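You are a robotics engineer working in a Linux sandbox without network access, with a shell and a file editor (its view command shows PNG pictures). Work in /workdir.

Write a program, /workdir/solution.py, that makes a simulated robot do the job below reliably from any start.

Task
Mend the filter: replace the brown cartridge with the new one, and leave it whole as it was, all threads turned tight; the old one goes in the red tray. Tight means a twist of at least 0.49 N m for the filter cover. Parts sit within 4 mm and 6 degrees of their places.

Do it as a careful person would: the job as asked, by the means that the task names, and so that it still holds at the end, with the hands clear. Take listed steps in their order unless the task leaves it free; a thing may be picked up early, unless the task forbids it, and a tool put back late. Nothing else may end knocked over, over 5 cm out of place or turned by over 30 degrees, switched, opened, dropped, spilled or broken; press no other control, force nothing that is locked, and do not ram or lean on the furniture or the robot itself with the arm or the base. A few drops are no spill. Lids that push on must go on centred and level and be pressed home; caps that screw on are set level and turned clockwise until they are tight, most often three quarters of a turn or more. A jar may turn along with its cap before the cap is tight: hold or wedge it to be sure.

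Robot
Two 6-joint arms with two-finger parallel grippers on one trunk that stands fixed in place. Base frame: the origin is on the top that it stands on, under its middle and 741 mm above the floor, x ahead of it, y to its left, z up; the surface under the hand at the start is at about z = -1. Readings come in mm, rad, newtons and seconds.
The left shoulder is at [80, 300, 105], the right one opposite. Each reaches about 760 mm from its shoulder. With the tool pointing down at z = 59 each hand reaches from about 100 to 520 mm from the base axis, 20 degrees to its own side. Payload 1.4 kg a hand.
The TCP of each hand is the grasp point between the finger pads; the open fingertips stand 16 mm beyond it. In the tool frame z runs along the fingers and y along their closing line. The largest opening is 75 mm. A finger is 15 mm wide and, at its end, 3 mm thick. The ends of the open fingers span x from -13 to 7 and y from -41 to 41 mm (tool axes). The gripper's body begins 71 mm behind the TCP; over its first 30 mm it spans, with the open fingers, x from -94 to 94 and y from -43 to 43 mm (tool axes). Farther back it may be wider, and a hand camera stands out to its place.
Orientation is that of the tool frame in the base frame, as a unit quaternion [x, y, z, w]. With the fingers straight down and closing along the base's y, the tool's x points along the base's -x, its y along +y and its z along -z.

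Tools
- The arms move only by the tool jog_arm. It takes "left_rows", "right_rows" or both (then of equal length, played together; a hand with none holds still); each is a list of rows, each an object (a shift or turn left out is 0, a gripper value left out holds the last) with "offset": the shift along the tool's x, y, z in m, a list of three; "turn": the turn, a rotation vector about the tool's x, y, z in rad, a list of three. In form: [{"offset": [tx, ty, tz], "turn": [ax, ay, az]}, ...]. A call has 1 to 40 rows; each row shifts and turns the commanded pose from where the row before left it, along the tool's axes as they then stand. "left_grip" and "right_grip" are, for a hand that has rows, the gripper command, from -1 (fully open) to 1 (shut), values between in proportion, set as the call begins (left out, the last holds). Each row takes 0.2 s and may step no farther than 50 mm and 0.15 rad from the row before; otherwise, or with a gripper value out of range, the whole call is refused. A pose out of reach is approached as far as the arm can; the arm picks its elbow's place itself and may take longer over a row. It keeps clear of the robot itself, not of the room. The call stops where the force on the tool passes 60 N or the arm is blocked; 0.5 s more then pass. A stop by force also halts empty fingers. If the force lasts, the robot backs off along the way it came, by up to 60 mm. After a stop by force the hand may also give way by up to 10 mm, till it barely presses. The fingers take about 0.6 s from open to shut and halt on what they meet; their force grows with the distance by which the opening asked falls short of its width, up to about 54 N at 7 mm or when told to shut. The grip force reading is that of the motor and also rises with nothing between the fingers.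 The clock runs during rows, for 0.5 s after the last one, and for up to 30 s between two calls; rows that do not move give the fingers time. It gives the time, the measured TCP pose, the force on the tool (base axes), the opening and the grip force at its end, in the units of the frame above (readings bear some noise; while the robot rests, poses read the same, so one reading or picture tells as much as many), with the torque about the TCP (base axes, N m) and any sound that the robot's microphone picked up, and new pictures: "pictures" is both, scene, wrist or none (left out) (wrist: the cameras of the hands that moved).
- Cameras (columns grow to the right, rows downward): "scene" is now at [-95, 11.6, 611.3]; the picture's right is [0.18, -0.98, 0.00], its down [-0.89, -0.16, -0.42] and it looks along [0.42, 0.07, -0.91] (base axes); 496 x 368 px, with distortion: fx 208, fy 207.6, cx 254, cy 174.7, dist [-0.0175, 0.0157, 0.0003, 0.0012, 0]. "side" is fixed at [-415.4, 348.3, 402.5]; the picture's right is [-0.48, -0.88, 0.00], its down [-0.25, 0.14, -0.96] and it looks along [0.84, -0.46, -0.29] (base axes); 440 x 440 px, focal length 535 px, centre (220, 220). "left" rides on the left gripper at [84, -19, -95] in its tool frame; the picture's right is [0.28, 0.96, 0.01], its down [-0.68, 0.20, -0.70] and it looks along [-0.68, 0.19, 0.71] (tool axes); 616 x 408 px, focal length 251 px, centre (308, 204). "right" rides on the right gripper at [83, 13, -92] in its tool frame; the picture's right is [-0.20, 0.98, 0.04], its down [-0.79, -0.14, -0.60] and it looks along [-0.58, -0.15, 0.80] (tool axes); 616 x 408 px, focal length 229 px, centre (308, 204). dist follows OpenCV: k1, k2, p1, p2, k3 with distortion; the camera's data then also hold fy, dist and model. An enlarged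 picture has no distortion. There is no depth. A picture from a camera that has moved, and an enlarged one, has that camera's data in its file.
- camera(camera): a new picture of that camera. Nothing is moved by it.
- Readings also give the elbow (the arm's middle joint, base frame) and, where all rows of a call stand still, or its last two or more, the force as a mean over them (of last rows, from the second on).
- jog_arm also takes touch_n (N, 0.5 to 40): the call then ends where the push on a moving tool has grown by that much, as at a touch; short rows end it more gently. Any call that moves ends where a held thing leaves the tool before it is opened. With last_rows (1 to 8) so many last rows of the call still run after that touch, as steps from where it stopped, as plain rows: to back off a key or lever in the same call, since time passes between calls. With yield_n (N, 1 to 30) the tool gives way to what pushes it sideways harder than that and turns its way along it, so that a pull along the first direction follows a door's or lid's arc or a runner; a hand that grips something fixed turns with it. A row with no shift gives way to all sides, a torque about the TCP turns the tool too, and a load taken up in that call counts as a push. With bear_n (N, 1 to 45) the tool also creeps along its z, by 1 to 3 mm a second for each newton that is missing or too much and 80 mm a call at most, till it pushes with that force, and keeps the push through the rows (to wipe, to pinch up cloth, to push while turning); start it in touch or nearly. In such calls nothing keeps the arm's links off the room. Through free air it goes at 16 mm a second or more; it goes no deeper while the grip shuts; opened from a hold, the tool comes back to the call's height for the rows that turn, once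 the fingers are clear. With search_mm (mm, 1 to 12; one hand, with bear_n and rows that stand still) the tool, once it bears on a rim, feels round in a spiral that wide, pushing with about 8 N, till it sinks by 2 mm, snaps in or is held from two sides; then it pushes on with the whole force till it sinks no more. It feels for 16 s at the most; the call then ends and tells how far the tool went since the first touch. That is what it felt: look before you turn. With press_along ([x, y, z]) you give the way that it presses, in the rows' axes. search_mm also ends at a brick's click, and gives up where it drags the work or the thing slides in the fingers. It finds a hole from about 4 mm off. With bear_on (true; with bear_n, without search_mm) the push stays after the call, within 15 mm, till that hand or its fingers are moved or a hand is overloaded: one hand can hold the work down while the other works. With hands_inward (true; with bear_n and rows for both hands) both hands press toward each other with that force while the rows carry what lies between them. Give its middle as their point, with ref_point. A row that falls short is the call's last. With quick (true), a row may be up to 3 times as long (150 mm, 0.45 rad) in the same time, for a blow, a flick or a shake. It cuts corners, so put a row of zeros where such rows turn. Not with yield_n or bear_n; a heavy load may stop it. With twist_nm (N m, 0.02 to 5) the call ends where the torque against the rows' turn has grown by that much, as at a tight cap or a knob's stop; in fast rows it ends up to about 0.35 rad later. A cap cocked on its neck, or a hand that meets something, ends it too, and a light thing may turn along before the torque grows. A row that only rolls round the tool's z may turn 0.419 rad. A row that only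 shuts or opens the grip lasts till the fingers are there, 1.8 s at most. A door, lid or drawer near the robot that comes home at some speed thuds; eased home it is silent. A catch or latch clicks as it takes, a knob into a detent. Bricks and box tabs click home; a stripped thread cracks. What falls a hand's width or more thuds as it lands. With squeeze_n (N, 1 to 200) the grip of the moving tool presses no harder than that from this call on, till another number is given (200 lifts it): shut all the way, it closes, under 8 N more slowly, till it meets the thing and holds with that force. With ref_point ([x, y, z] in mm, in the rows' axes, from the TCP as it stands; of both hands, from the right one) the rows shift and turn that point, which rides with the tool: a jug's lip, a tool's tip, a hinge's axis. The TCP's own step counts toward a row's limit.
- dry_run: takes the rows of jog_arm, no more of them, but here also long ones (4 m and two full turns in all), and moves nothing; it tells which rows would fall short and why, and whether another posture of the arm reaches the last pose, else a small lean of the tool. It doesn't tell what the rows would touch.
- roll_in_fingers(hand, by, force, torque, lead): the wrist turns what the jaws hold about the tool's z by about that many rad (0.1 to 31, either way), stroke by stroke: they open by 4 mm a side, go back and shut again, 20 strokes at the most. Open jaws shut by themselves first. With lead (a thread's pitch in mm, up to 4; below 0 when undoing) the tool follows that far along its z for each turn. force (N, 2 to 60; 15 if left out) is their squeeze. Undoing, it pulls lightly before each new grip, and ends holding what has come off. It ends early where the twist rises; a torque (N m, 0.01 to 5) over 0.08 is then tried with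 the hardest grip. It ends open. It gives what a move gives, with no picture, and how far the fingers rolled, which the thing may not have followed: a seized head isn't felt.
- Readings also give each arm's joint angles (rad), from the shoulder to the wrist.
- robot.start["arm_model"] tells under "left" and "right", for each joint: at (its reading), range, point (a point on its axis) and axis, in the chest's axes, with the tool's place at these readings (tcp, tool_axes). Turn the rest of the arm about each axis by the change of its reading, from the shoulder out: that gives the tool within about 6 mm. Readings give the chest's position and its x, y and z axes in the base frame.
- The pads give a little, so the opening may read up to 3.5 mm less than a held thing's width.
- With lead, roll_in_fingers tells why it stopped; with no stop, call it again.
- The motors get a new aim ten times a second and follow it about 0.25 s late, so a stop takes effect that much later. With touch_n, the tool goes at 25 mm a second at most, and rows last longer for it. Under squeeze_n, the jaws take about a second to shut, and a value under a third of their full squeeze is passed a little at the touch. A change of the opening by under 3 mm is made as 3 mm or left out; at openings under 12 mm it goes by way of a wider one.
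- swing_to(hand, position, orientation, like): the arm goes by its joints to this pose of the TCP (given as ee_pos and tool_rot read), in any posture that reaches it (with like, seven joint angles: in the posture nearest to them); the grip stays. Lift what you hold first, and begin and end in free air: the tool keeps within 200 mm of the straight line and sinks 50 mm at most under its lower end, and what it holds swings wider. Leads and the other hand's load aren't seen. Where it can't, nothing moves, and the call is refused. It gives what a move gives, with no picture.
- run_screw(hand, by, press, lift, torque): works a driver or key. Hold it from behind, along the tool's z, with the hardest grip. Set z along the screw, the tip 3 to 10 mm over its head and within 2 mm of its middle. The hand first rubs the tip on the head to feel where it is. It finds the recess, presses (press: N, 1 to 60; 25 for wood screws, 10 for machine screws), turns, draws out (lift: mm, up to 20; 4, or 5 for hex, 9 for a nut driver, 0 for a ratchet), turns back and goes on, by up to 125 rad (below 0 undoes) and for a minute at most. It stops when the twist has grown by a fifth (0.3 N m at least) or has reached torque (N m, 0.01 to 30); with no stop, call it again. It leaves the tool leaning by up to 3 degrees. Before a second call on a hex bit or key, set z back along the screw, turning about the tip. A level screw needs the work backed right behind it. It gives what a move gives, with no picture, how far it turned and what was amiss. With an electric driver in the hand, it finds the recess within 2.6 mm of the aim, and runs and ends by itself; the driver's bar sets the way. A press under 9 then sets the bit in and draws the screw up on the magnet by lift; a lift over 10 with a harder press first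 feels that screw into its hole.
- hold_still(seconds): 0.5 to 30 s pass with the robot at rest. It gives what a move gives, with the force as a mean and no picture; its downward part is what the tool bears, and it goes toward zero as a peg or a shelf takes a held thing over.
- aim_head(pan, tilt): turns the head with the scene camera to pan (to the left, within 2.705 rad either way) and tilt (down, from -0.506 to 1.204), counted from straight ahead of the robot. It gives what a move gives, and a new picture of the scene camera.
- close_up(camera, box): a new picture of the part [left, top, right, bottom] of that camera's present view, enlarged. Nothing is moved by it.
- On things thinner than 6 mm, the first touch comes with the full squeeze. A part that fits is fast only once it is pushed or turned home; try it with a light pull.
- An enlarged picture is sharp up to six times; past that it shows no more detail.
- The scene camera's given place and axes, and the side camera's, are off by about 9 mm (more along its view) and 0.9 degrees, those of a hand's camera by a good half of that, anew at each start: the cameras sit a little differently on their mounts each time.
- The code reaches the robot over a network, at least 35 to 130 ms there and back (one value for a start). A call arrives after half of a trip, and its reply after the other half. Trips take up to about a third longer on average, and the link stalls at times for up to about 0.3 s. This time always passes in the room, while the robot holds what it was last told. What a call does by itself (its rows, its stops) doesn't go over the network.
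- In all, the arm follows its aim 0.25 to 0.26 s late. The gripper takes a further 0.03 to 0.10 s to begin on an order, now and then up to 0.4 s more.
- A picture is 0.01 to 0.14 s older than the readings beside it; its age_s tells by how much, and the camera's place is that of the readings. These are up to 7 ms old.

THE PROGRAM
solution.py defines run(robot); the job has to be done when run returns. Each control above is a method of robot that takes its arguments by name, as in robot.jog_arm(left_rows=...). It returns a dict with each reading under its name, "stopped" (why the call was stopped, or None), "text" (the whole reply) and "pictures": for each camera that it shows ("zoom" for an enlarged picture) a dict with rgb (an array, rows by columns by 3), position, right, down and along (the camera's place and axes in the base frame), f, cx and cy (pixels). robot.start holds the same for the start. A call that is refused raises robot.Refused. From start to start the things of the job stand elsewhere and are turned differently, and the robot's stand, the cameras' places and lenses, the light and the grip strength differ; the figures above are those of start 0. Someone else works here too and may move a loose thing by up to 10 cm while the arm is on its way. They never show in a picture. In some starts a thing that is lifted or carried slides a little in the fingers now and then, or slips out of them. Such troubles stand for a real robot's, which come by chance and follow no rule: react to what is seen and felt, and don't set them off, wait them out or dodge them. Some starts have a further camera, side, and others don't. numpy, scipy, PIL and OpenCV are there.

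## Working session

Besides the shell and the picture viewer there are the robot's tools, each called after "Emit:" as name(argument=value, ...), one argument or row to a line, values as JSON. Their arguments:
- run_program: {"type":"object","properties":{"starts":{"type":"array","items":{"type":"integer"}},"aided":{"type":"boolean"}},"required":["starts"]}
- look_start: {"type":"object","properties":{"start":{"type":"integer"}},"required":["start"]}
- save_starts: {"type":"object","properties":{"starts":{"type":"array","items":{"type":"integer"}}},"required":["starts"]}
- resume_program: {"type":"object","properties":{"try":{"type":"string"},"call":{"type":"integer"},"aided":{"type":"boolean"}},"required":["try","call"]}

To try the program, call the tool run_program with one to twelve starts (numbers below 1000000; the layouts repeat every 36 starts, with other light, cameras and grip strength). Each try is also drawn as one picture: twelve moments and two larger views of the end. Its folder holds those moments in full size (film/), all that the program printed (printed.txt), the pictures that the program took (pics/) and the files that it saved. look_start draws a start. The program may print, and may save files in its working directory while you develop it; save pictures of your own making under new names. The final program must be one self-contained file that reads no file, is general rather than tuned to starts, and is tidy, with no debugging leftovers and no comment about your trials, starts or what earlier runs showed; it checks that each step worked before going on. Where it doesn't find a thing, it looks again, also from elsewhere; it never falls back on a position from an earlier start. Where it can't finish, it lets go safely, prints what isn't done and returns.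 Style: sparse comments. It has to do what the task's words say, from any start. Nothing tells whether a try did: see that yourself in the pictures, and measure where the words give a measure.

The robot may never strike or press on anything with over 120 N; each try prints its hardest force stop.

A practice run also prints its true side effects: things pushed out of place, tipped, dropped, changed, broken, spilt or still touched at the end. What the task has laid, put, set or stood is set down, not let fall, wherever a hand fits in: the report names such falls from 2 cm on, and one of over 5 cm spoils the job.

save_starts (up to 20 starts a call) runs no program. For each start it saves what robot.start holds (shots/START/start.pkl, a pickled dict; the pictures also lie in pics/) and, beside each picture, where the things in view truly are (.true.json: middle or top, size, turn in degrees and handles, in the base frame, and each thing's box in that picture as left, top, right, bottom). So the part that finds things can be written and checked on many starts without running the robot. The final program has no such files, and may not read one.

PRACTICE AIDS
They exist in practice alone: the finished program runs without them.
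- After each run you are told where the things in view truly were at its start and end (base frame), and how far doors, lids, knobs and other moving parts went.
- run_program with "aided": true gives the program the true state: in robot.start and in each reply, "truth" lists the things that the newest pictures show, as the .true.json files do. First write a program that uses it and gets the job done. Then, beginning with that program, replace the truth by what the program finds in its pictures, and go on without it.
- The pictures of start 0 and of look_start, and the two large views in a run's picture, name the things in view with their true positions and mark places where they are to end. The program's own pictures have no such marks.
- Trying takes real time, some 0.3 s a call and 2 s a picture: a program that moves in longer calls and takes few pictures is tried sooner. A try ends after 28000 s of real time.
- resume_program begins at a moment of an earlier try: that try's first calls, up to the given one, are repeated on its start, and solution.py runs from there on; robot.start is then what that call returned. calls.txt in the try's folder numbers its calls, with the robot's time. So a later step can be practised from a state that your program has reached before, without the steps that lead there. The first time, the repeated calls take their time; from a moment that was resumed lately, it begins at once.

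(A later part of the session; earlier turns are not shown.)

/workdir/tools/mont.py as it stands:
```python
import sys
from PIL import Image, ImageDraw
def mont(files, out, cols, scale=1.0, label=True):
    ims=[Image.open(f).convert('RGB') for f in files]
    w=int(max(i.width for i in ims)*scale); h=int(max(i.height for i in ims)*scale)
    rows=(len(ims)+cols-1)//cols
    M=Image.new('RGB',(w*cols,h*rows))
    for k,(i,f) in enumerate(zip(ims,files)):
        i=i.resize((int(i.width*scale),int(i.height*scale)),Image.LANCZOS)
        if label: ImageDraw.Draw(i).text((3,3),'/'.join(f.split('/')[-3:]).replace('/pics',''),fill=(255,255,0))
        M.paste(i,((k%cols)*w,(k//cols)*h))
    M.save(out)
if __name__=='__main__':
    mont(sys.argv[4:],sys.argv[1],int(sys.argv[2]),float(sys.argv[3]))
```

```bash
cd /workdir && cat tools/build.py tools/hooks.py tools/lg.sh tools/cases.py tools/dev.py; ls runs | tail -40
```

```text
# build.py [final] [exp.py] [RUN:CALL]   (exp.py defines exp(job); RUN:CALL embeds the state for resume_program)
import glob,sys,pickle,base64,zlib
s=''.join(open(f).read() for f in sorted(glob.glob('src/*.py')))
if 'final' not in sys.argv: s+=open('tools/hooks.py').read()
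for f in sys.argv[1:]:
    if f.endswith('.py'):
        t=open(f).read();s+=t+('\nDev.exp = exp\n' if 'def exp(' in t else '')
    if ':' in f:
        run,n=f.split(':');r=pickle.load(open(f'runs/{run}/rec.pkl','rb'))
        s+=f"\nDev.resume = pickle.loads(zlib.decompress(base64.b64decode({base64.b64encode(zlib.compress(pickle.dumps((r['start'],r['snaps'][int(n)],int(n)))))!r})))\n"
open('solution.py','w').write(s);compile(s,'solution.py','exec');print(len(s.splitlines()),'lines')


# ---- development hooks
import pickle, time, traceback, base64, zlib
np.set_printoptions(precision=1, suppress=True, linewidth=220)
NAMES = {'cover': 'filter cover', 'guide plug': 'yellow guide plug', 'old cartridge': 'brown cartridge', 'new cartridge': 'cartridge', 'red tray': 'red tray', 'leaflet': 'leaflet'}
class Dev: T = {}; n = 0; npic = 0; depth = 0; t = 0; job = None; log = None; cases = []; snaps = {}; moves = []; resume = None; exp = None; rel = {}
def v(x, k=1): return '[' + ' '.join(f'{a:.{k}f}' for a in np.ravel(x)) + ']'
def log(*a): print(f'{Dev.n:4d} {Dev.t:4.0f} ' + ' ' * Dev.depth, *a, file=Dev.log, flush=True)
def true(name):
    t = Dev.T.get(NAMES.get(name))
    return f"T{v(t['centre'], 0)} y{t['yaw']:.0f} t{t['tilt']}" if t else ''
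def flat(o):
    d = {}
    for k, x in vars(o).items():
        if isinstance(x, Pose) and k in ('pose', 'grip'): d[k] = ('Pose', x.p.copy(), x.R.copy())
        elif isinstance(x, Thing) and k == 'load': d[k] = ('Thing', x.name)
        elif k in ('corners', 'planes', 'middle', 'radius', 'extent', 'rest', 'scale', 'foot'): pass
        elif isinstance(x, (np.ndarray, float, int, bool, np.bool_)) or k == 'greys': d[k] = ('', pickle.loads(pickle.dumps(x)))
    return d
def members(job):
    w = job.world
    return {'job': job, 'world': w, 'survey': w.survey, **{a.hand: a for a in w.arms}, **{t.name: t for t in w.things}}
def restore(job, snap):
    M = members(job)
    for name, d in snap.items():
        for k, (kind, *x) in d.items():
            x = Pose(*x) if kind == 'Pose' else M[x[0]] if kind else x[0]
            if name in M and (not isinstance(x, np.ndarray) or np.shape(getattr(M[name], k, x)) == x.shape): setattr(M[name], k, x)
class Proxy:
    def __init__(s, robot):
        s.robot = robot; s.start = robot.start; s.Refused = robot.Refused; s.rec = []; s.note(robot.start)
    def note(s, r):
        Dev.t = r.get('time_s', Dev.t)
        held = {NAMES[a.load.name]: a for a in Dev.job.world.arms if a.load} if Dev.job else {}
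        for t in r.get('truth', []):
            o = Dev.T.get(t['name'])
            if o and 'centre' in t and norm(np.subtract(t['centre'], o['centre'])) > 4 and t['name'] not in held:
                log('!! MOVED', t['name'], v(o['centre'], 0), '->', v(t['centre'], 0), 'tilt', t['tilt'])
            Dev.T[t['name']] = t
    def __getattr__(s, name):
        def f(**kw):
            if Dev.job: Dev.snaps[Dev.n] = {k: flat(o) for k, o in members(Dev.job).items()}
            try: r = getattr(s.robot, name)(**kw)
            except s.Refused as e:
                log('REFUSED', name, e); raise
            Dev.n += 1; s.note(r)
            for p in r.get('pictures', {}).values(): p['index'] = Dev.npic; Dev.npic += 1
            s.rec.append((name, {k: len(x) if k.endswith('_rows') else x for k, x in kw.items()}, {**r, 'pictures': {c: {k: x for k, x in p.items() if k != 'rgb'} for c, p in r.get('pictures', {}).items()}}))
            extra = [l for l in r['text'].split('\n') if l and not l.startswith(('left_', 'right_', 'chest', 'head pan', 'time_s', 'left joints', 'right joints')) and 'times; it has' not in l]
            if extra and name not in ('camera', 'close_up', 'dry_run'): log('TEXT', extra)
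            return r
        return f
def hook(cls, name, before=None, after=None):
    f = getattr(cls, name, None)
    if f is None: return
    static = isinstance(cls.__dict__.get(name), staticmethod)
    def g(*a, **k):
        if before: log(name, before(*a, **k)); Dev.depth += 1
        t = time.process_time()
        try: r = f(*a, **k)
        finally: Dev.depth -= bool(before)
        if after:
            x = after(r, *a, **k)
            if x is not None: log(name + '>', x, f'({time.process_time() - t:.0f}s cpu)' if time.process_time() - t > 3 and not before else '')
        return r
    setattr(cls, name, staticmethod(g) if static else g)
def nm(*a, **k): return ' '.join(x.name if isinstance(x, Thing) else x.hand if isinstance(x, Arm) else '' for x in a).strip()
def a_follow(r, arm, way, *a, **k):
    goal = arm.chain.forward(np.atleast_2d(way)[-1]); d = goal.step_to(arm.pose)
    Dev.moves.append(dict(n=Dev.n, hand=arm.hand, cmd=arm.chain.inverse(arm.command), meas=arm.chain.inverse(tool_reading(arm.link.readings, arm.hand)), drag=arm.drag.copy(), miss=arm.joints - np.atleast_2d(way)[-1],
                          free=(a[1] if len(a) > 1 else k.get('free', True)), load=arm.load.name if arm.load else None, truth=Dev.T.get(NAMES[arm.load.name]) if arm.load else None, force=arm.reading('ft_force'), torque=arm.reading('torque')))
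    s = f"{arm.hand[0]}{v(arm.pose.p, 0)} az{bearing(arm.pose.axis) / DEG:.0f} ln{180 - arm.pose.tilt / DEG:.0f} e{v(d[:3])}{norm(d[3:]) / DEG:.1f} F{v(arm.reading('ft_force'), 0)} Tz{arm.reading('torque')[2]} w{arm.width:.0f}"
    if arm.load: s += f" B{v((arm.pose @ arm.grip)(arm.load.middle), 0)} {true(arm.load.name)}"
    return s
def a_match(r, w, thing, view, guess, doubt, *a, **k):
    f = Dev.fit
    Dev.cases[-1].update(thing=thing.name, ok=r is not None, truth=Dev.T.get(NAMES.get(thing.name)), held=w.holder(thing) is not None)
    if f.length == 0: return None
    d = guess.step_to(f.pose, thing.middle)
    return f"{thing.name} {view.name if isinstance(view, View) else '+'.join(x.name for x in view)} {'ok' if r else 'NO'} q{f.quality:.2f} L{f.length:.0f} d{v(d[:3])}{v(d[3:] / DEG)} at{v(f.pose(thing.middle))} y{f.pose.yaw / DEG:.0f} t{f.pose.tilt / DEG:.1f} {true(thing.name)}"
def solid(s): return ('Lathe', s.profile, s.paint, s.bore) if isinstance(s, Lathe) else ('Hull', s.corners, s.paint, s.radius)
def group(g): return [([solid(s) for s in solids], (at.p, at.R)) for solids, at in g]
def a_fit(r, f, views, solids, guess, doubt, pivot, others=()):
    Dev.fit = f
    Dev.cases.append(dict(n=Dev.n, views=[dict(name=x.name, picture=x.meta, grey=x.grey, pose=(x.pose.p, x.pose.R), fingers=group(x.fingers), masks=x.masks) for x in views], solids=group([(solids, guess)]), doubt=doubt, pivot=pivot,
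                          others=group(others), pose=(f.pose.p, f.pose.R), quality=f.quality, length=f.length, thing=None))
def a_view(r, x, name, picture, *a): x.meta = {k: y for k, y in picture.items() if k != 'rgb'}; x.masks = []
def a_stock(r, job):
    sv = job.world.survey
    return f"base{v(sv.state[:3])} L{v(sv.offsets('left') / DEG)} R{v(sv.offsets('right') / DEG)} {true('cover')}"
hook(View, '__init__', after=a_view); hook(View, 'mask', after=lambda r, x, balls: x.masks.append(balls.astype(np.float32)))
hook(Fit, '__init__', after=a_fit); hook(Arm, 'follow', after=a_follow); hook(World, 'match', after=a_match)
hook(World, 'register_whole', after=lambda r, w, x: f'{x.name} {r} q{Dev.fit.quality:.2f} L{Dev.fit.length}')
hook(World, 'route', after=lambda r, w, arm, goal: (lambda g: f"{len(r)} legs, least gap {g:.0f}" if g < 15 else None)(min(w.gaps(arm, np.linspace(a, b, 20), loaded=arm.load is not None).min() for a, b in itertools.pairwise([arm.joints, *r]))))
hook(Arm, 'fingers', after=lambda r, arm, w, *a, **k: f"{arm.hand[0]} {w:.0f} -> {arm.width} force {arm.reading('grip_force')} at{v(arm.pose.p)}")
hook(Job, 'turn', after=lambda r, j, arm, angle, *a, **k: f"{angle / DEG:.0f} -> {r / DEG:.1f} {true('cover')}")
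hook(Job, 'take_stock', before=nm, after=a_stock)
for _n in 'calibrate grasp take put line_up carry unscrew screw_down recover inspect give_up'.split(): hook(Job, _n, before=nm)
for _n in 'draw_up lower snug'.split(): hook(Job, _n, before=nm, after=lambda r, *a, **k: r)
Trouble.__init__ = lambda s, *a: log('TROUBLE', *a)
def a_job(r, job, robot):
    Dev.job = job
    if Dev.resume:
        restore(job, Dev.resume[1]); job.world.link.readings.update(robot.robot.start)
        for arm in job.world.arms: arm.in_step = False
        job.world.photo('scene')
hook(Job, '__init__', after=a_job)
_run = run
def run(robot):
    Dev.log = Dev.log or open('log.txt', 'w'); p = Proxy(robot)
    if Dev.resume:
        p.start = Dev.resume[0]; Dev.n = Dev.resume[2]
        for pic in p.start['pictures'].values(): pic['rgb'] = np.full(pic['shape'], 128, np.uint8)
    try:
        if Dev.exp: Dev.exp(Job(p))
        else: _run(p)
    except Exception:
        log(traceback.format_exc()); print('CRASH', traceback.format_exc().splitlines()[-1])
    finally:
        log('END', *[f'| {n} {true(n)}' for n in NAMES])
        start = {**p.start, 'pictures': {c: {**{k: x for k, x in q.items() if k != 'rgb'}, 'shape': np.shape(q['rgb'])} for c, q in p.start['pictures'].items()}}
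        pickle.dump(dict(start=start, calls=p.rec, cases=Dev.cases, snaps=Dev.snaps, moves=Dev.moves), open('rec.pkl', 'wb'))
#!/bin/bash
# lg.sh run from to [width] : log lines by call number
awk -v a=$2 -v b=$3 '$1+0>=a && $1+0<=b' runs/$1/log.txt | sed -E 's/ +/ /g; s/\[ /[/g; s/ \]/]/g' | cut -c1-${4:-230}
# cases.py 'glob' 'python condition on c' [n to draw] [max cases]: refit recorded cases, draw the worst
exec(open('tools/dev.py').read())
import collections
C=[c for d in sorted(glob.glob('runs/'+sys.argv[1])) for c in load(d[5:])['cases'] if eval(sys.argv[2],{'c':c,'cam':c['views'][0]['name'],'thing':c['thing'],'ok':c.get('ok'),'held':c.get('held'),'q':c['quality'],'n':c['n']})]
N=int(sys.argv[3]) if len(sys.argv)>3 else 6;MAX=int(sys.argv[4]) if len(sys.argv)>4 else 300
if len(C)>MAX: C=[C[i] for i in np.random.default_rng(0).permutation(len(C))[:MAX]]
Q=collections.defaultdict(list)
for c in C:
    f=refit(c)[0];c['new']=f.quality;Q[(str(c['thing']),'scene' if c['views'][0]['name']=='scene' else 'wrist',bool(c.get('held')))].append((c['quality'],f.quality,norm(Pose(*c['pose']).step_to(f.pose,c['pivot'])[:3])))
for k in sorted(Q): a=np.array(Q[k]);print(k,len(a),'old',np.percentile(a[:,0],[0,10,50]),'new',np.percentile(a[:,1],[0,10,50,100]),'shift',np.percentile(a[:,2],[50,100]))
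ims=[];seen=collections.Counter()
for c in sorted(C,key=lambda c:c['new']*(-1 if 'best' in sys.argv else 1)):
    key=(c['run'],c['thing'],c['views'][0]['name']);seen[key]+=1
    if len(ims)==N or seen[key]>(1 if 'all' not in sys.argv else 99): continue
    f,views,solids,others=refit(c);v=views[-1];o=Outline(v,solids,f.pose,others,2.0)
    if len(o.uv)<5: continue
    uv=np.clip(o.uv,0,v.size);mid=(uv.min(0)+uv.max(0))/2;k=min(380/(np.ptp(uv,axis=0).max()+20),5)
    im=cv2.warpAffine(np.clip(v.rgb*1.2,0,255).astype(np.uint8),np.array([[k,0,200-k*mid[0]],[0,k,200-k*mid[1]]]),(400,400),flags=cv2.INTER_CUBIC)
    reach=np.clip(1.3*v.scale(f.pose(c['pivot'])),2,20);off,st=o.edges(reach)
    for p,a,b,sh in zip(o.uv,off,st,v.shows(o.points)):
        if sh: cv2.circle(im,tuple(np.round(((p-mid)*k+200)*16).astype(int)),14,(0,255,0) if abs(a)<max(1.2,reach/2) and b>0.12 else (255,0,0),-1,cv2.LINE_AA,4)
    if v.name!='scene': im=im[::-1,::-1].copy()
    cv2.putText(im,f"{c['run']} #{c['n']} {v.name} q{f.quality:.2f}",(3,14),0,0.45,(255,255,0));ims.append(im)
if ims: save(ims,3)
import pickle,glob,sys,json,time
for f in sorted(glob.glob('src/*.py')): exec(compile(open(f).read(),f,'exec'))
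np.set_printoptions(precision=2,suppress=True,linewidth=220)
def load(d):
    r=pickle.load(open(f'runs/{d}/rec.pkl','rb'))
    files=sorted((f for f in glob.glob(f'runs/{d}/pics/*.png') if '/000_' not in f),key=lambda f:int(f.split('/')[-1].split('_')[0]))
    for c in r['cases']:
        c['run']=d
        for x in c['views']: x['file']=files[x['picture']['index']] if x['picture']['index']<len(files) else None
    return r
def ungroup(g): return [([globals()[s[0]](*s[1:]) for s in solids],Pose(*at)) for solids,at in g]
def unview(x):
    v=View(x['name'],{**x['picture'],'rgb':cv2.imread(x['file'])[:,:,::-1]},x['grey']);v.pose=Pose(*x['pose']);v.fingers=ungroup(x['fingers'])
    for m in x['masks']: v.mask(m.astype(float))
    return v
def refit(c):
    views=[unview(x) for x in c['views']];(solids,guess),=ungroup(c['solids']);others=ungroup(c['others'])
    return Fit(views,solids,guess,c['doubt'],c['pivot'],others),views,solids,others
def shot(st):
    s=pickle.load(open(f'shots/{st}/start.pkl','rb'));T={}
    for f in glob.glob(f'shots/{st}/pics/*.true.json'):
        for t in json.load(open(f))['things']: T[t['name']]=t
    return s,T
SHOTS=sorted(int(p.split('/')[1]) for p in glob.glob('shots/*/start.pkl'))
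def truth(r): return {t['name']:t for t in r['truth']}
def tpose(t): return Pose([*t['centre'][:2],t['foot_top_z'][0]],about(UP,t['yaw']*DEG))
def draw(v,items,k=2,flip=False,gain=1.3):
    im=cv2.resize(np.clip(v.rgb*gain,0,255).astype(np.uint8),None,fx=k,fy=k,interpolation=cv2.INTER_CUBIC)
    for i,(solids,pose) in enumerate(items):
        o=Outline(v,solids,pose,[x for j,x in enumerate(items) if j!=i],max(2.0,4/k/v.scale(pose.p)))
        if not len(o.points): continue
        off,st=o.edges(3)
        for uv,a,b,sh in zip(o.uv,off,st,v.shows(o.points)):
            if sh: cv2.circle(im,tuple(np.round(((uv+0.5)*k-0.5)*16).astype(int)),14,(0,255,0) if abs(a)<1.2 and b>0.12 else (255,0,0),-1,cv2.LINE_AA,4)
    return im[::-1,::-1].copy() if flip else im
def save(ims,cols,name='tmp/a.png'):
    h=max(i.shape[0] for i in ims);w=max(i.shape[1] for i in ims);rows=(len(ims)+cols-1)//cols
    M=np.zeros((h*rows,w*cols,3),np.uint8)
    for k,i in enumerate(ims): M[k//cols*h:k//cols*h+i.shape[0],k%cols*w:k%cols*w+i.shape[1]]=i
    cv2.imwrite(name,M[:,:,::-1])
002_start0
003_start0
004_start0
004_start3
005_start0
006_start0
007_start0
008_start0
009_start1
009_start2
009_start3
009_start6
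009_start8
009_start9
010_start13
010_start2
010_start7
011_start1
011_start2
011_start3
011_start8
012_start1
012_start10
012_start2
012_start3
012_start4
012_start5
012_start7
012_start8
013_start2
014_start2
015_start1
015_start3
015_start8
016_start8
```

```bash
cd /workdir && ls runs/012_start4 runs/012_start4/film | head -40; ls pics | head; python3 tools/mont.py tmp/a.png 2 1 start0/pics/000_scene.png start0/pics/000_side.png start0/pics/000_left.png start0/pics/000_right.png
```

```text
runs/012_start4:
calls.txt
film
film.png
log.txt
pics
printed.txt
rec.pkl
solution.py

runs/012_start4/film:
00_0s.png
01_40s.png
02_84s.png
03_140s.png
04_225s.png
05_353s.png
06_459s.png
07_527s.png
08_655s.png
09_817s.png
10_920s.png
11_992s.png
```

View /workdir/tmp/a.png

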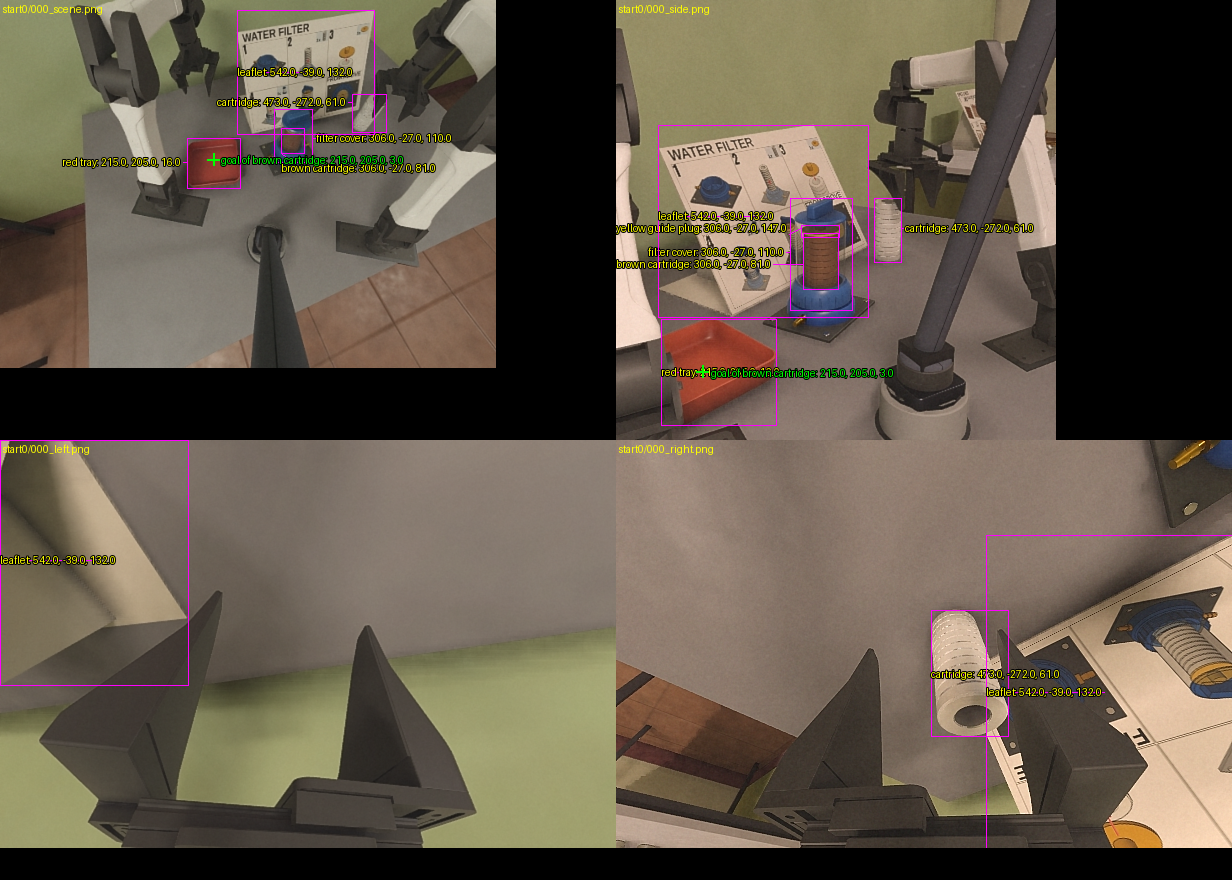

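```bash
cd /workdir && ls tmp | tr '\n' ' '; echo; tools/lg.sh 016_start8 0 9999 200 | head -90
```

```text
D.pkl G.pkl a.png a.py b.png e1.py e2.py e3.py e4.py e5.py e6.py e7.py f1.pkl f1.py f2.py f3.py g1.py g2.py h1.py h2.py k1.py k2.py k3.py p1.py s1.py v1.py v2.py v3.py v4.pkl v4.py v5.py xarm.py 
 396 628 REL T[338 7 112] y135 t0 [31.0, 193.0] [0.0 0.0 0.0] [2 -0 4] 0.01 15.6 T[337 9 140] y-93 t2
 398 630 follow> l[337 17 189] az-39 ln50 e[0.4 0.1 0.3]3.2 F[4 6 -5] Tz-1.21 w16 B[342 11 111] T[337 7 112] y137 t0 
 398 630 turn> 8 -> 4.9 T[337 7 112] y137 t0 
 398 630 REL turn 8 T[337 7 112] y137 t0 [31.0, 193.0] [-0.4 -0.4 0.4] [4 6 -5] -1.21 16.0 T[337 9 140] y-93 t2
 399 632 follow> l[339 19 189] az-46 ln51 e[1.5 1.6 0.4]1.6 F[1 -3 2] Tz0.14 w16 B[343 12 111] T[338 7 112] y132 t0 
 399 632 turn> -8 -> -6.7 T[338 7 112] y132 t0 
 399 632 REL turn -8 T[338 7 112] y132 t0 [31.0, 193.0] [1.9 1.6 0.7] [1 -3 2] 0.14 15.6 T[337 9 140] y-93 t2
 400 634 follow> l[337 18 201] az-44 ln49 e[-0.9 0.1 -5.9]0.9 F[-2 4 -7] Tz-0.09 w16 B[339 12 122] T[336 7 123] y134 t0 
 400 634 REL pull T[336 7 123] y134 t0 [42.0, 204.0] [-0.9 0.1 12.1] [-2 4 -7] -0.09 15.6 T[337 9 140] y-93 t2
 401 635 follow> l[338 19 190] az-44 ln50 e[0.9 1.1 3.0]0.6 F[4 -3 5] Tz-0.13 w16 B[342 12 111] T[337 7 112] y135 t0 
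 401 635 REL back T[337 7 112] y135 t0 [31.0, 193.0] [0.9 1.1 1.0] [4 -3 5] -0.13 15.6 T[337 9 140] y-93 t2
 402 638 follow> l[341 20 188] az-69 ln50 e[-0.5 1.0 -0.9]0.6 F[-6 3 -7] Tz0.19 w16 B[341 12 110] T[338 7 111] y111 t0 
 402 638 turn> -25 -> -24.5 T[338 7 111] y111 t0 
 402 638 REL turn -25 T[338 7 111] y111 t0 [30.0, 192.0] [3.8 2.3 -0.2] [-6 3 -7] 0.19 15.6 T[337 9 140] y-93 t2
 403 640 follow> l[341 20 189] az-70 ln49 e[0.2 0.2 -16.9]1.6 F[-5 -0 -13] Tz0.11 w16 B[340 14 111] T[338 7 111] y110 t0 
 403 640 REL pull T[338 7 111] y110 t0 [30.0, 192.0] [3.9 2.5 0.8] [-5 -0 -13] 0.11 15.6 T[337 9 140] y-93 t2
 404 641 follow> l[341 20 189] az-69 ln50 e[0.1 0.2 0.5]0.2 F[4 -3 4] Tz-0.18 w16 B[341 13 111] T[338 7 111] y111 t0 
 404 641 REL back T[338 7 111] y111 t0 [30.0, 192.0] [3.9 2.5 0.3] [4 -3 4] -0.18 15.6 T[337 9 140] y-93 t2
 405 644 follow> l[338 18 189] az-44 ln50 e[0.5 -1.7 0.3]0.7 F[4 -2 2] Tz-0.15 w16 B[341 11 111] T[337 7 112] y135 t0 
 405 644 turn> 25 -> 24.3 T[337 7 112] y135 t0 
 405 644 REL turn 25 T[337 7 112] y135 t0 [31.0, 193.0] [0.5 0.3 0.8] [4 -2 2] -0.15 15.6 T[337 9 140] y-93 t2
 406 645 follow> l[337 18 189] az-37 ln50 e[-0.4 0.4 -0.2]0.4 F[-2 5 -6] Tz-0.12 w16 B[340 11 111] T[337 7 112] y142 t0 
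 406 645 turn> 8 -> 7.6 T[337 7 112] y142 t0 
 406 645 REL turn 8 T[337 7 112] y142 t0 [30.0, 193.0] [-0.8 0.2 0.8] [-2 5 -6] -0.12 15.6 T[337 9 140] y-93 t2
 407 647 follow> l[335 17 189] az-29 ln50 e[-0.3 0.1 -0.0]0.2 F[-2 4 -6] Tz-0.15 w16 B[340 11 111] T[337 7 112] y150 t0 
 407 647 turn> 8 -> 7.8 T[337 7 112] y150 t0 
 407 647 REL turn 8 T[337 7 112] y150 t0 [30.0, 193.0] [-2.0 -0.3 0.8] [-2 4 -6] -0.15 15.6 T[337 9 140] y-93 t2
 408 649 follow> l[334 16 190] az-9 ln50 e[-0.1 0.7 0.1]0.4 F[-1 6 -6] Tz-0.11 w16 B[340 12 112] T[336 7 112] y170 t1 
 408 649 turn> 20 -> 19.6 T[336 7 112] y170 t1 
 408 649 REL turn 20 T[336 7 112] y170 t1 [30.0, 194.0] [-3.9 -1.7 1.2] [-1 6 -6] -0.11 15.6 T[337 9 140] y-93 t2
 409 651 follow> l[332 16 207] az-9 ln50 e[-1.6 0.7 -0.4]0.1 F[-1 5 -6] Tz-0.11 w16 B[338 12 129] T[334 8 130] y170 t1 
 409 651 REL pull T[334 8 130] y170 t1 [48.0, 211.0] [-5.5 -1.0 18.8] [-1 5 -6] -0.11 15.6 T[337 9 140] y-93 t2
 410 657 follow> l[337 18 198] az-44 ln49 e[-0.0 0.6 -8.9]1.4 F[2 -5 1] Tz0.09 w16 B[339 13 119] T[334 8 119] y135 t2 
 410 657 REL T[334 8 119] y135 t2 [36.0, 202.0] [-0.0 0.6 9.1] [2 -5 1] 0.09 15.6 T[337 9 140] y-93 t2
 410 657 OFFSET [2.1 2.1 0.0]
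 411 658 follow> l[340 20 194] az-45 ln49 e[0.2 0.2 -6.1]1.0 F[2 -5 1] Tz0.1 w16 B[342 14 116] T[337 10 116] y134 t1 
 412 660 follow> l[339 19 199] az-44 ln50 e[-1.0 -0.6 -1.3]0.2 F[1 -1 -5] Tz-0.1 w16 B[342 13 121] T[338 10 120] y134 t1 
 413 660 follow> l[340 21 199] az-44 ln50 e[0.1 1.2 -1.6]0.3 F[0 -2 -5] Tz0.08 w16 B[343 15 121] T[338 10 120] y134 t1 
 414 661 follow> l[339 19 199] az-44 ln50 e[-0.6 -0.5 -1.2]0.2 F[1 -1 -4] Tz0.01 w16 B[342 13 121] T[338 9 120] y134 t1 
 414 661 REL above T[338 9 120] y134 t1 [38.0, 202.0] [1.5 1.7 10.8] [1 -1 -4] 0.01 15.6 T[337 9 140] y-93 t2
 415 663 follow> l[340 20 194] az-44 ln50 e[0.4 0.1 3.3]0.5 F[2 -4 3] Tz0.03 w16 B[343 13 116] T[339 8 116] y134 t1 
 415 663 REL z 2 T[339 8 116] y134 t1 [34.0, 197.0] [2.5 2.3 5.3] [2 -4 3] 0.03 15.6 T[337 9 140] y-93 t2
 416 664 follow> l[341 18 193] az-44 ln51 e[1.0 -1.3 6.2]0.9 F[0 -1 3] Tz-0.09 w16 B[345 11 115] T[340 7 116] y134 t1 
 416 664 REL z -2 T[340 7 116] y134 t1 [34.0, 197.0] [3.1 0.8 4.2] [0 -1 3] -0.09 15.6 T[337 9 140] y-93 t2
 417 665 follow> l[342 17 193] az-44 ln51 e[2.2 -2.5 10.1]1.4 F[0 -2 5] Tz0.02 w16 B[346 9 115] T[341 6 116] y134 t1 
 417 665 REL z -6 T[341 6 116] y134 t1 [34.0, 197.0] [4.3 -0.4 4.1] [0 -2 5] 0.02 15.6 T[337 9 140] y-93 t2
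 418 668 follow> l[345 17 194] az-68 ln52 e[0.3 1.4 5.0]1.0 F[-5 2 -6] Tz0.1 w16 B[346 8 116] T[342 4 117] y110 t1 
 418 668 turn> -25 -> -24.5 T[342 4 117] y110 t1 
 418 668 REL turn -25 T[342 4 117] y110 t1 [35.0, 199.0] [7.0 -0.1 5.8] [-5 2 -6] 0.1 15.6 T[338 9 140] y-95 t2
 419 670 follow> l[345 18 213] az-68 ln52 e[-0.0 0.7 1.1]0.4 F[-4 1 -7] Tz0.09 w16 B[347 8 136] T[342 5 136] y110 t1 
 419 670 REL pull T[342 5 136] y110 t1 [54.0, 219.0] [7.0 0.6 24.9] [-4 1 -7] 0.09 15.6 T[338 9 140] y-95 t2
 419 670 OFFSET [3.6 -3.5 0.0]
 420 673 follow> l[341 14 201] az-45 ln50 e[-0.5 0.5 0.9]0.4 F[2 0 -0] Tz-0.09 w16 B[344 8 123] T[339 6 124] y134 t1 
 420 673 REL above T[339 6 124] y134 t1 [41.0, 206.0] [3.0 -3.0 12.9] [2 0 -0] -0.09 15.6 T[338 9 140] y-95 t2
 421 674 follow> l[340 14 190] az-44 ln50 e[-0.9 0.3 -0.3]0.2 F[2 -1 1] Tz-0.13 w16 B[343 8 112] T[339 6 113] y135 t2 
 421 674 REL z 2 T[339 6 113] y135 t2 [30.0, 195.0] [2.7 -3.2 1.7] [2 -1 1] -0.13 15.6 T[338 9 140] y-95 t2
 422 675 follow> l[340 14 190] az-44 ln50 e[-1.0 0.3 3.3]0.2 F[0 -2 5] Tz0.01 w16 B[343 8 112] T[339 6 112] y135 t1 
 422 675 REL z -2 T[339 6 112] y135 t1 [30.0, 195.0] [2.6 -3.2 1.3] [0 -2 5] 0.01 15.6 T[338 9 140] y-95 t2
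 423 677 follow> l[339 18 189] az-44 ln50 e[-2.1 3.7 6.0]0.5 F[-2 1 8] Tz0.01 w16 B[342 11 110] T[338 7 112] y135 t0 
 423 677 REL z -6 T[338 7 112] y135 t0 [31.0, 193.0] [1.5 0.2 -0.0] [-2 1 8] 0.01 15.6 T[338 9 140] y-95 t2
 424 679 follow> l[341 19 188] az-68 ln50 e[-0.5 1.8 3.1]1.3 F[-6 4 -8] Tz0.17 w16 B[342 12 110] T[338 7 111] y111 t0 
 424 679 turn> -25 -> -23.8 T[338 7 111] y111 t0 
 424 679 REL turn -25 T[338 7 111] y111 t0 [30.0, 192.0] [3.9 2.0 -0.2] [-6 4 -8] 0.17 15.6 T[338 9 140] y-95 t2
 425 681 follow> l[341 20 190] az-69 ln49 e[0.1 0.3 -16.6]1.7 F[-4 -0 -15] Tz0.16 w16 B[340 14 112] T[338 7 111] y111 t0 
 425 681 REL pull T[338 7 111] y111 t0 [30.0, 192.0] [4.0 2.3 1.2] [-4 -0 -15] 0.16 15.6 T[338 9 140] y-95 t2
 426 682 follow> l[341 20 189] az-68 ln50 e[-0.2 0.1 1.0]0.5 F[5 -4 3] Tz-0.13 w16 B[341 12 111] T[338 7 111] y111 t0 
 426 682 REL T[338 7 111] y111 t0 [30.0, 192.0] [3.7 2.1 0.8] [5 -4 3] -0.13 15.6 T[338 9 140] y-95 t2
 427 685 follow> l[339 18 190] az-43 ln50 e[1.0 -1.3 0.2]0.3 F[4 -4 -1] Tz-0.15 w16 B[342 11 112] T[338 7 112] y136 t0 
 427 685 turn> 25 -> 25.0 T[338 7 112] y136 t0 
 427 685 REL turn 25 T[338 7 112] y136 t0 [31.0, 193.0] [1.0 0.3 1.3] [4 -4 -1] -0.15 15.6 T[338 9 140] y-95 t2
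 428 686 follow> l[338 18 192] az-37 ln51 e[0.0 -0.0 1.8]0.4 F[-2 3 -6] Tz-0.11 w16 B[342 10 114] T[338 7 114] y142 t1 
 428 686 turn> 6 -> 5.7 T[338 7 114] y142 t1 
 428 686 REL turn 6 T[338 7 114] y142 t1 [32.0, 195.0] [0.4 0.0 3.2] [-2 3 -6] -0.11 15.6 T[338 9 140] y-95 t2
 429 688 follow> l[338 17 213] az-37 ln51 e[0.1 -0.2 3.6]0.7 F[-1 4 -5] Tz-0.08 w16 B[343 10 135] T[338 6 136] y142 t1 
 429 688 REL pull T[338 6 136] y142 t1 [54.0, 218.0] [0.5 -0.2 24.8] [-1 4 -5] -0.08 15.6 T[338 9 140] y-95 t2
 429 688 OFFSET [-3.5 -3.6 -0.0]
 430 690 follow> l[335 16 201] az-43 ln50 e[1.0 1.7 0.6]1.0 F[0 -2 1] Tz0.09 w16 B[339 10 123] T[333 5 124] y135 t1 
 431 691 follow> l[335 15 201] az-44 ln50 e[0.9 1.1 0.4]0.4 F[-2 1 -3] Tz0.12 w16 B[338 9 123] T[333 5 123] y134 t1 
 432 692 follow> l[333 13 202] az-45 ln50 e[-0.6 -0.6 1.2]0.5 F[-3 4 -6] Tz0.03 w16 B[337 7 124] T[333 4 124] y134 t1 
 433 693 follow> l[334 14 202] az-44 ln50 e[0.4 0.6 1.1]0.4 F[-1 2 -3] Tz-0.05 w16 B[338 8 123] T[333 4 124] y135 t1 
 433 693 REL above T[333 4 124] y135 t1 [43.0, 206.0] [-3.2 -3.0 13.1] [-1 2 -3] -0.05 15.6 T[337 8 140] y-95 t2
 434 694 follow> l[334 14 192] az-44 ln50 e[0.0 -0.3 1.7]0.1 F[0 -0 2] Tz0.14 w16 B[337 7 114] T[333 3 115] y135 t0 
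 434 694 REL z 2 T[333 3 115] y135 t0 [34.0, 196.0] [-3.5 -3.9 3.7] [0 -0 2] 0.14 15.6 T[337 7 140] y-95 t2
 435 696 follow> l[335 13 192] az-44 ln51 e[1.3 -1.2 5.8]0.7 F[0 -2 7] Tz0.13 w16 B[339 6 114] T[334 2 115] y135 t1 
 435 696 REL z -2 T[334 2 115] y135 t1 [33.0, 196.0] [-2.2 -4.8 3.7] [0 -2 7] 0.13 15.6 T[338 6 141] y-95 t2
 436 697 follow> l[335 13 192] az-45 ln51 e[1.2 -1.4 9.3]1.0 F[-1 -0 6] Tz0.21 w16 B[339 5 114] T[334 2 115] y135 t1 
 436 697 REL z -6 T[334 2 115] y135 t1 [33.0, 197.0] [-2.3 -5.0 3.3] [-1 -0 6] 0.21 15.6 T[338 6 141] y-95 t2
 437 699 follow> l[337 14 192] az-69 ln52 e[0.5 -0.3 3.9]0.7 F[-6 2 -7] Tz0.12 w16 B[338 5 114] T[334 2 115] y110 t1 
 437 699 turn> -25 -> -24.6 T[334 2 115] y110 t1 
 437 699 REL turn -25 T[334 2 115] y110 t1 [34.0, 197.0] [-0.7 -3.1 3.9] [-6 2 -7] 0.12 15.6 T[338 7 140] y-96 t2
```

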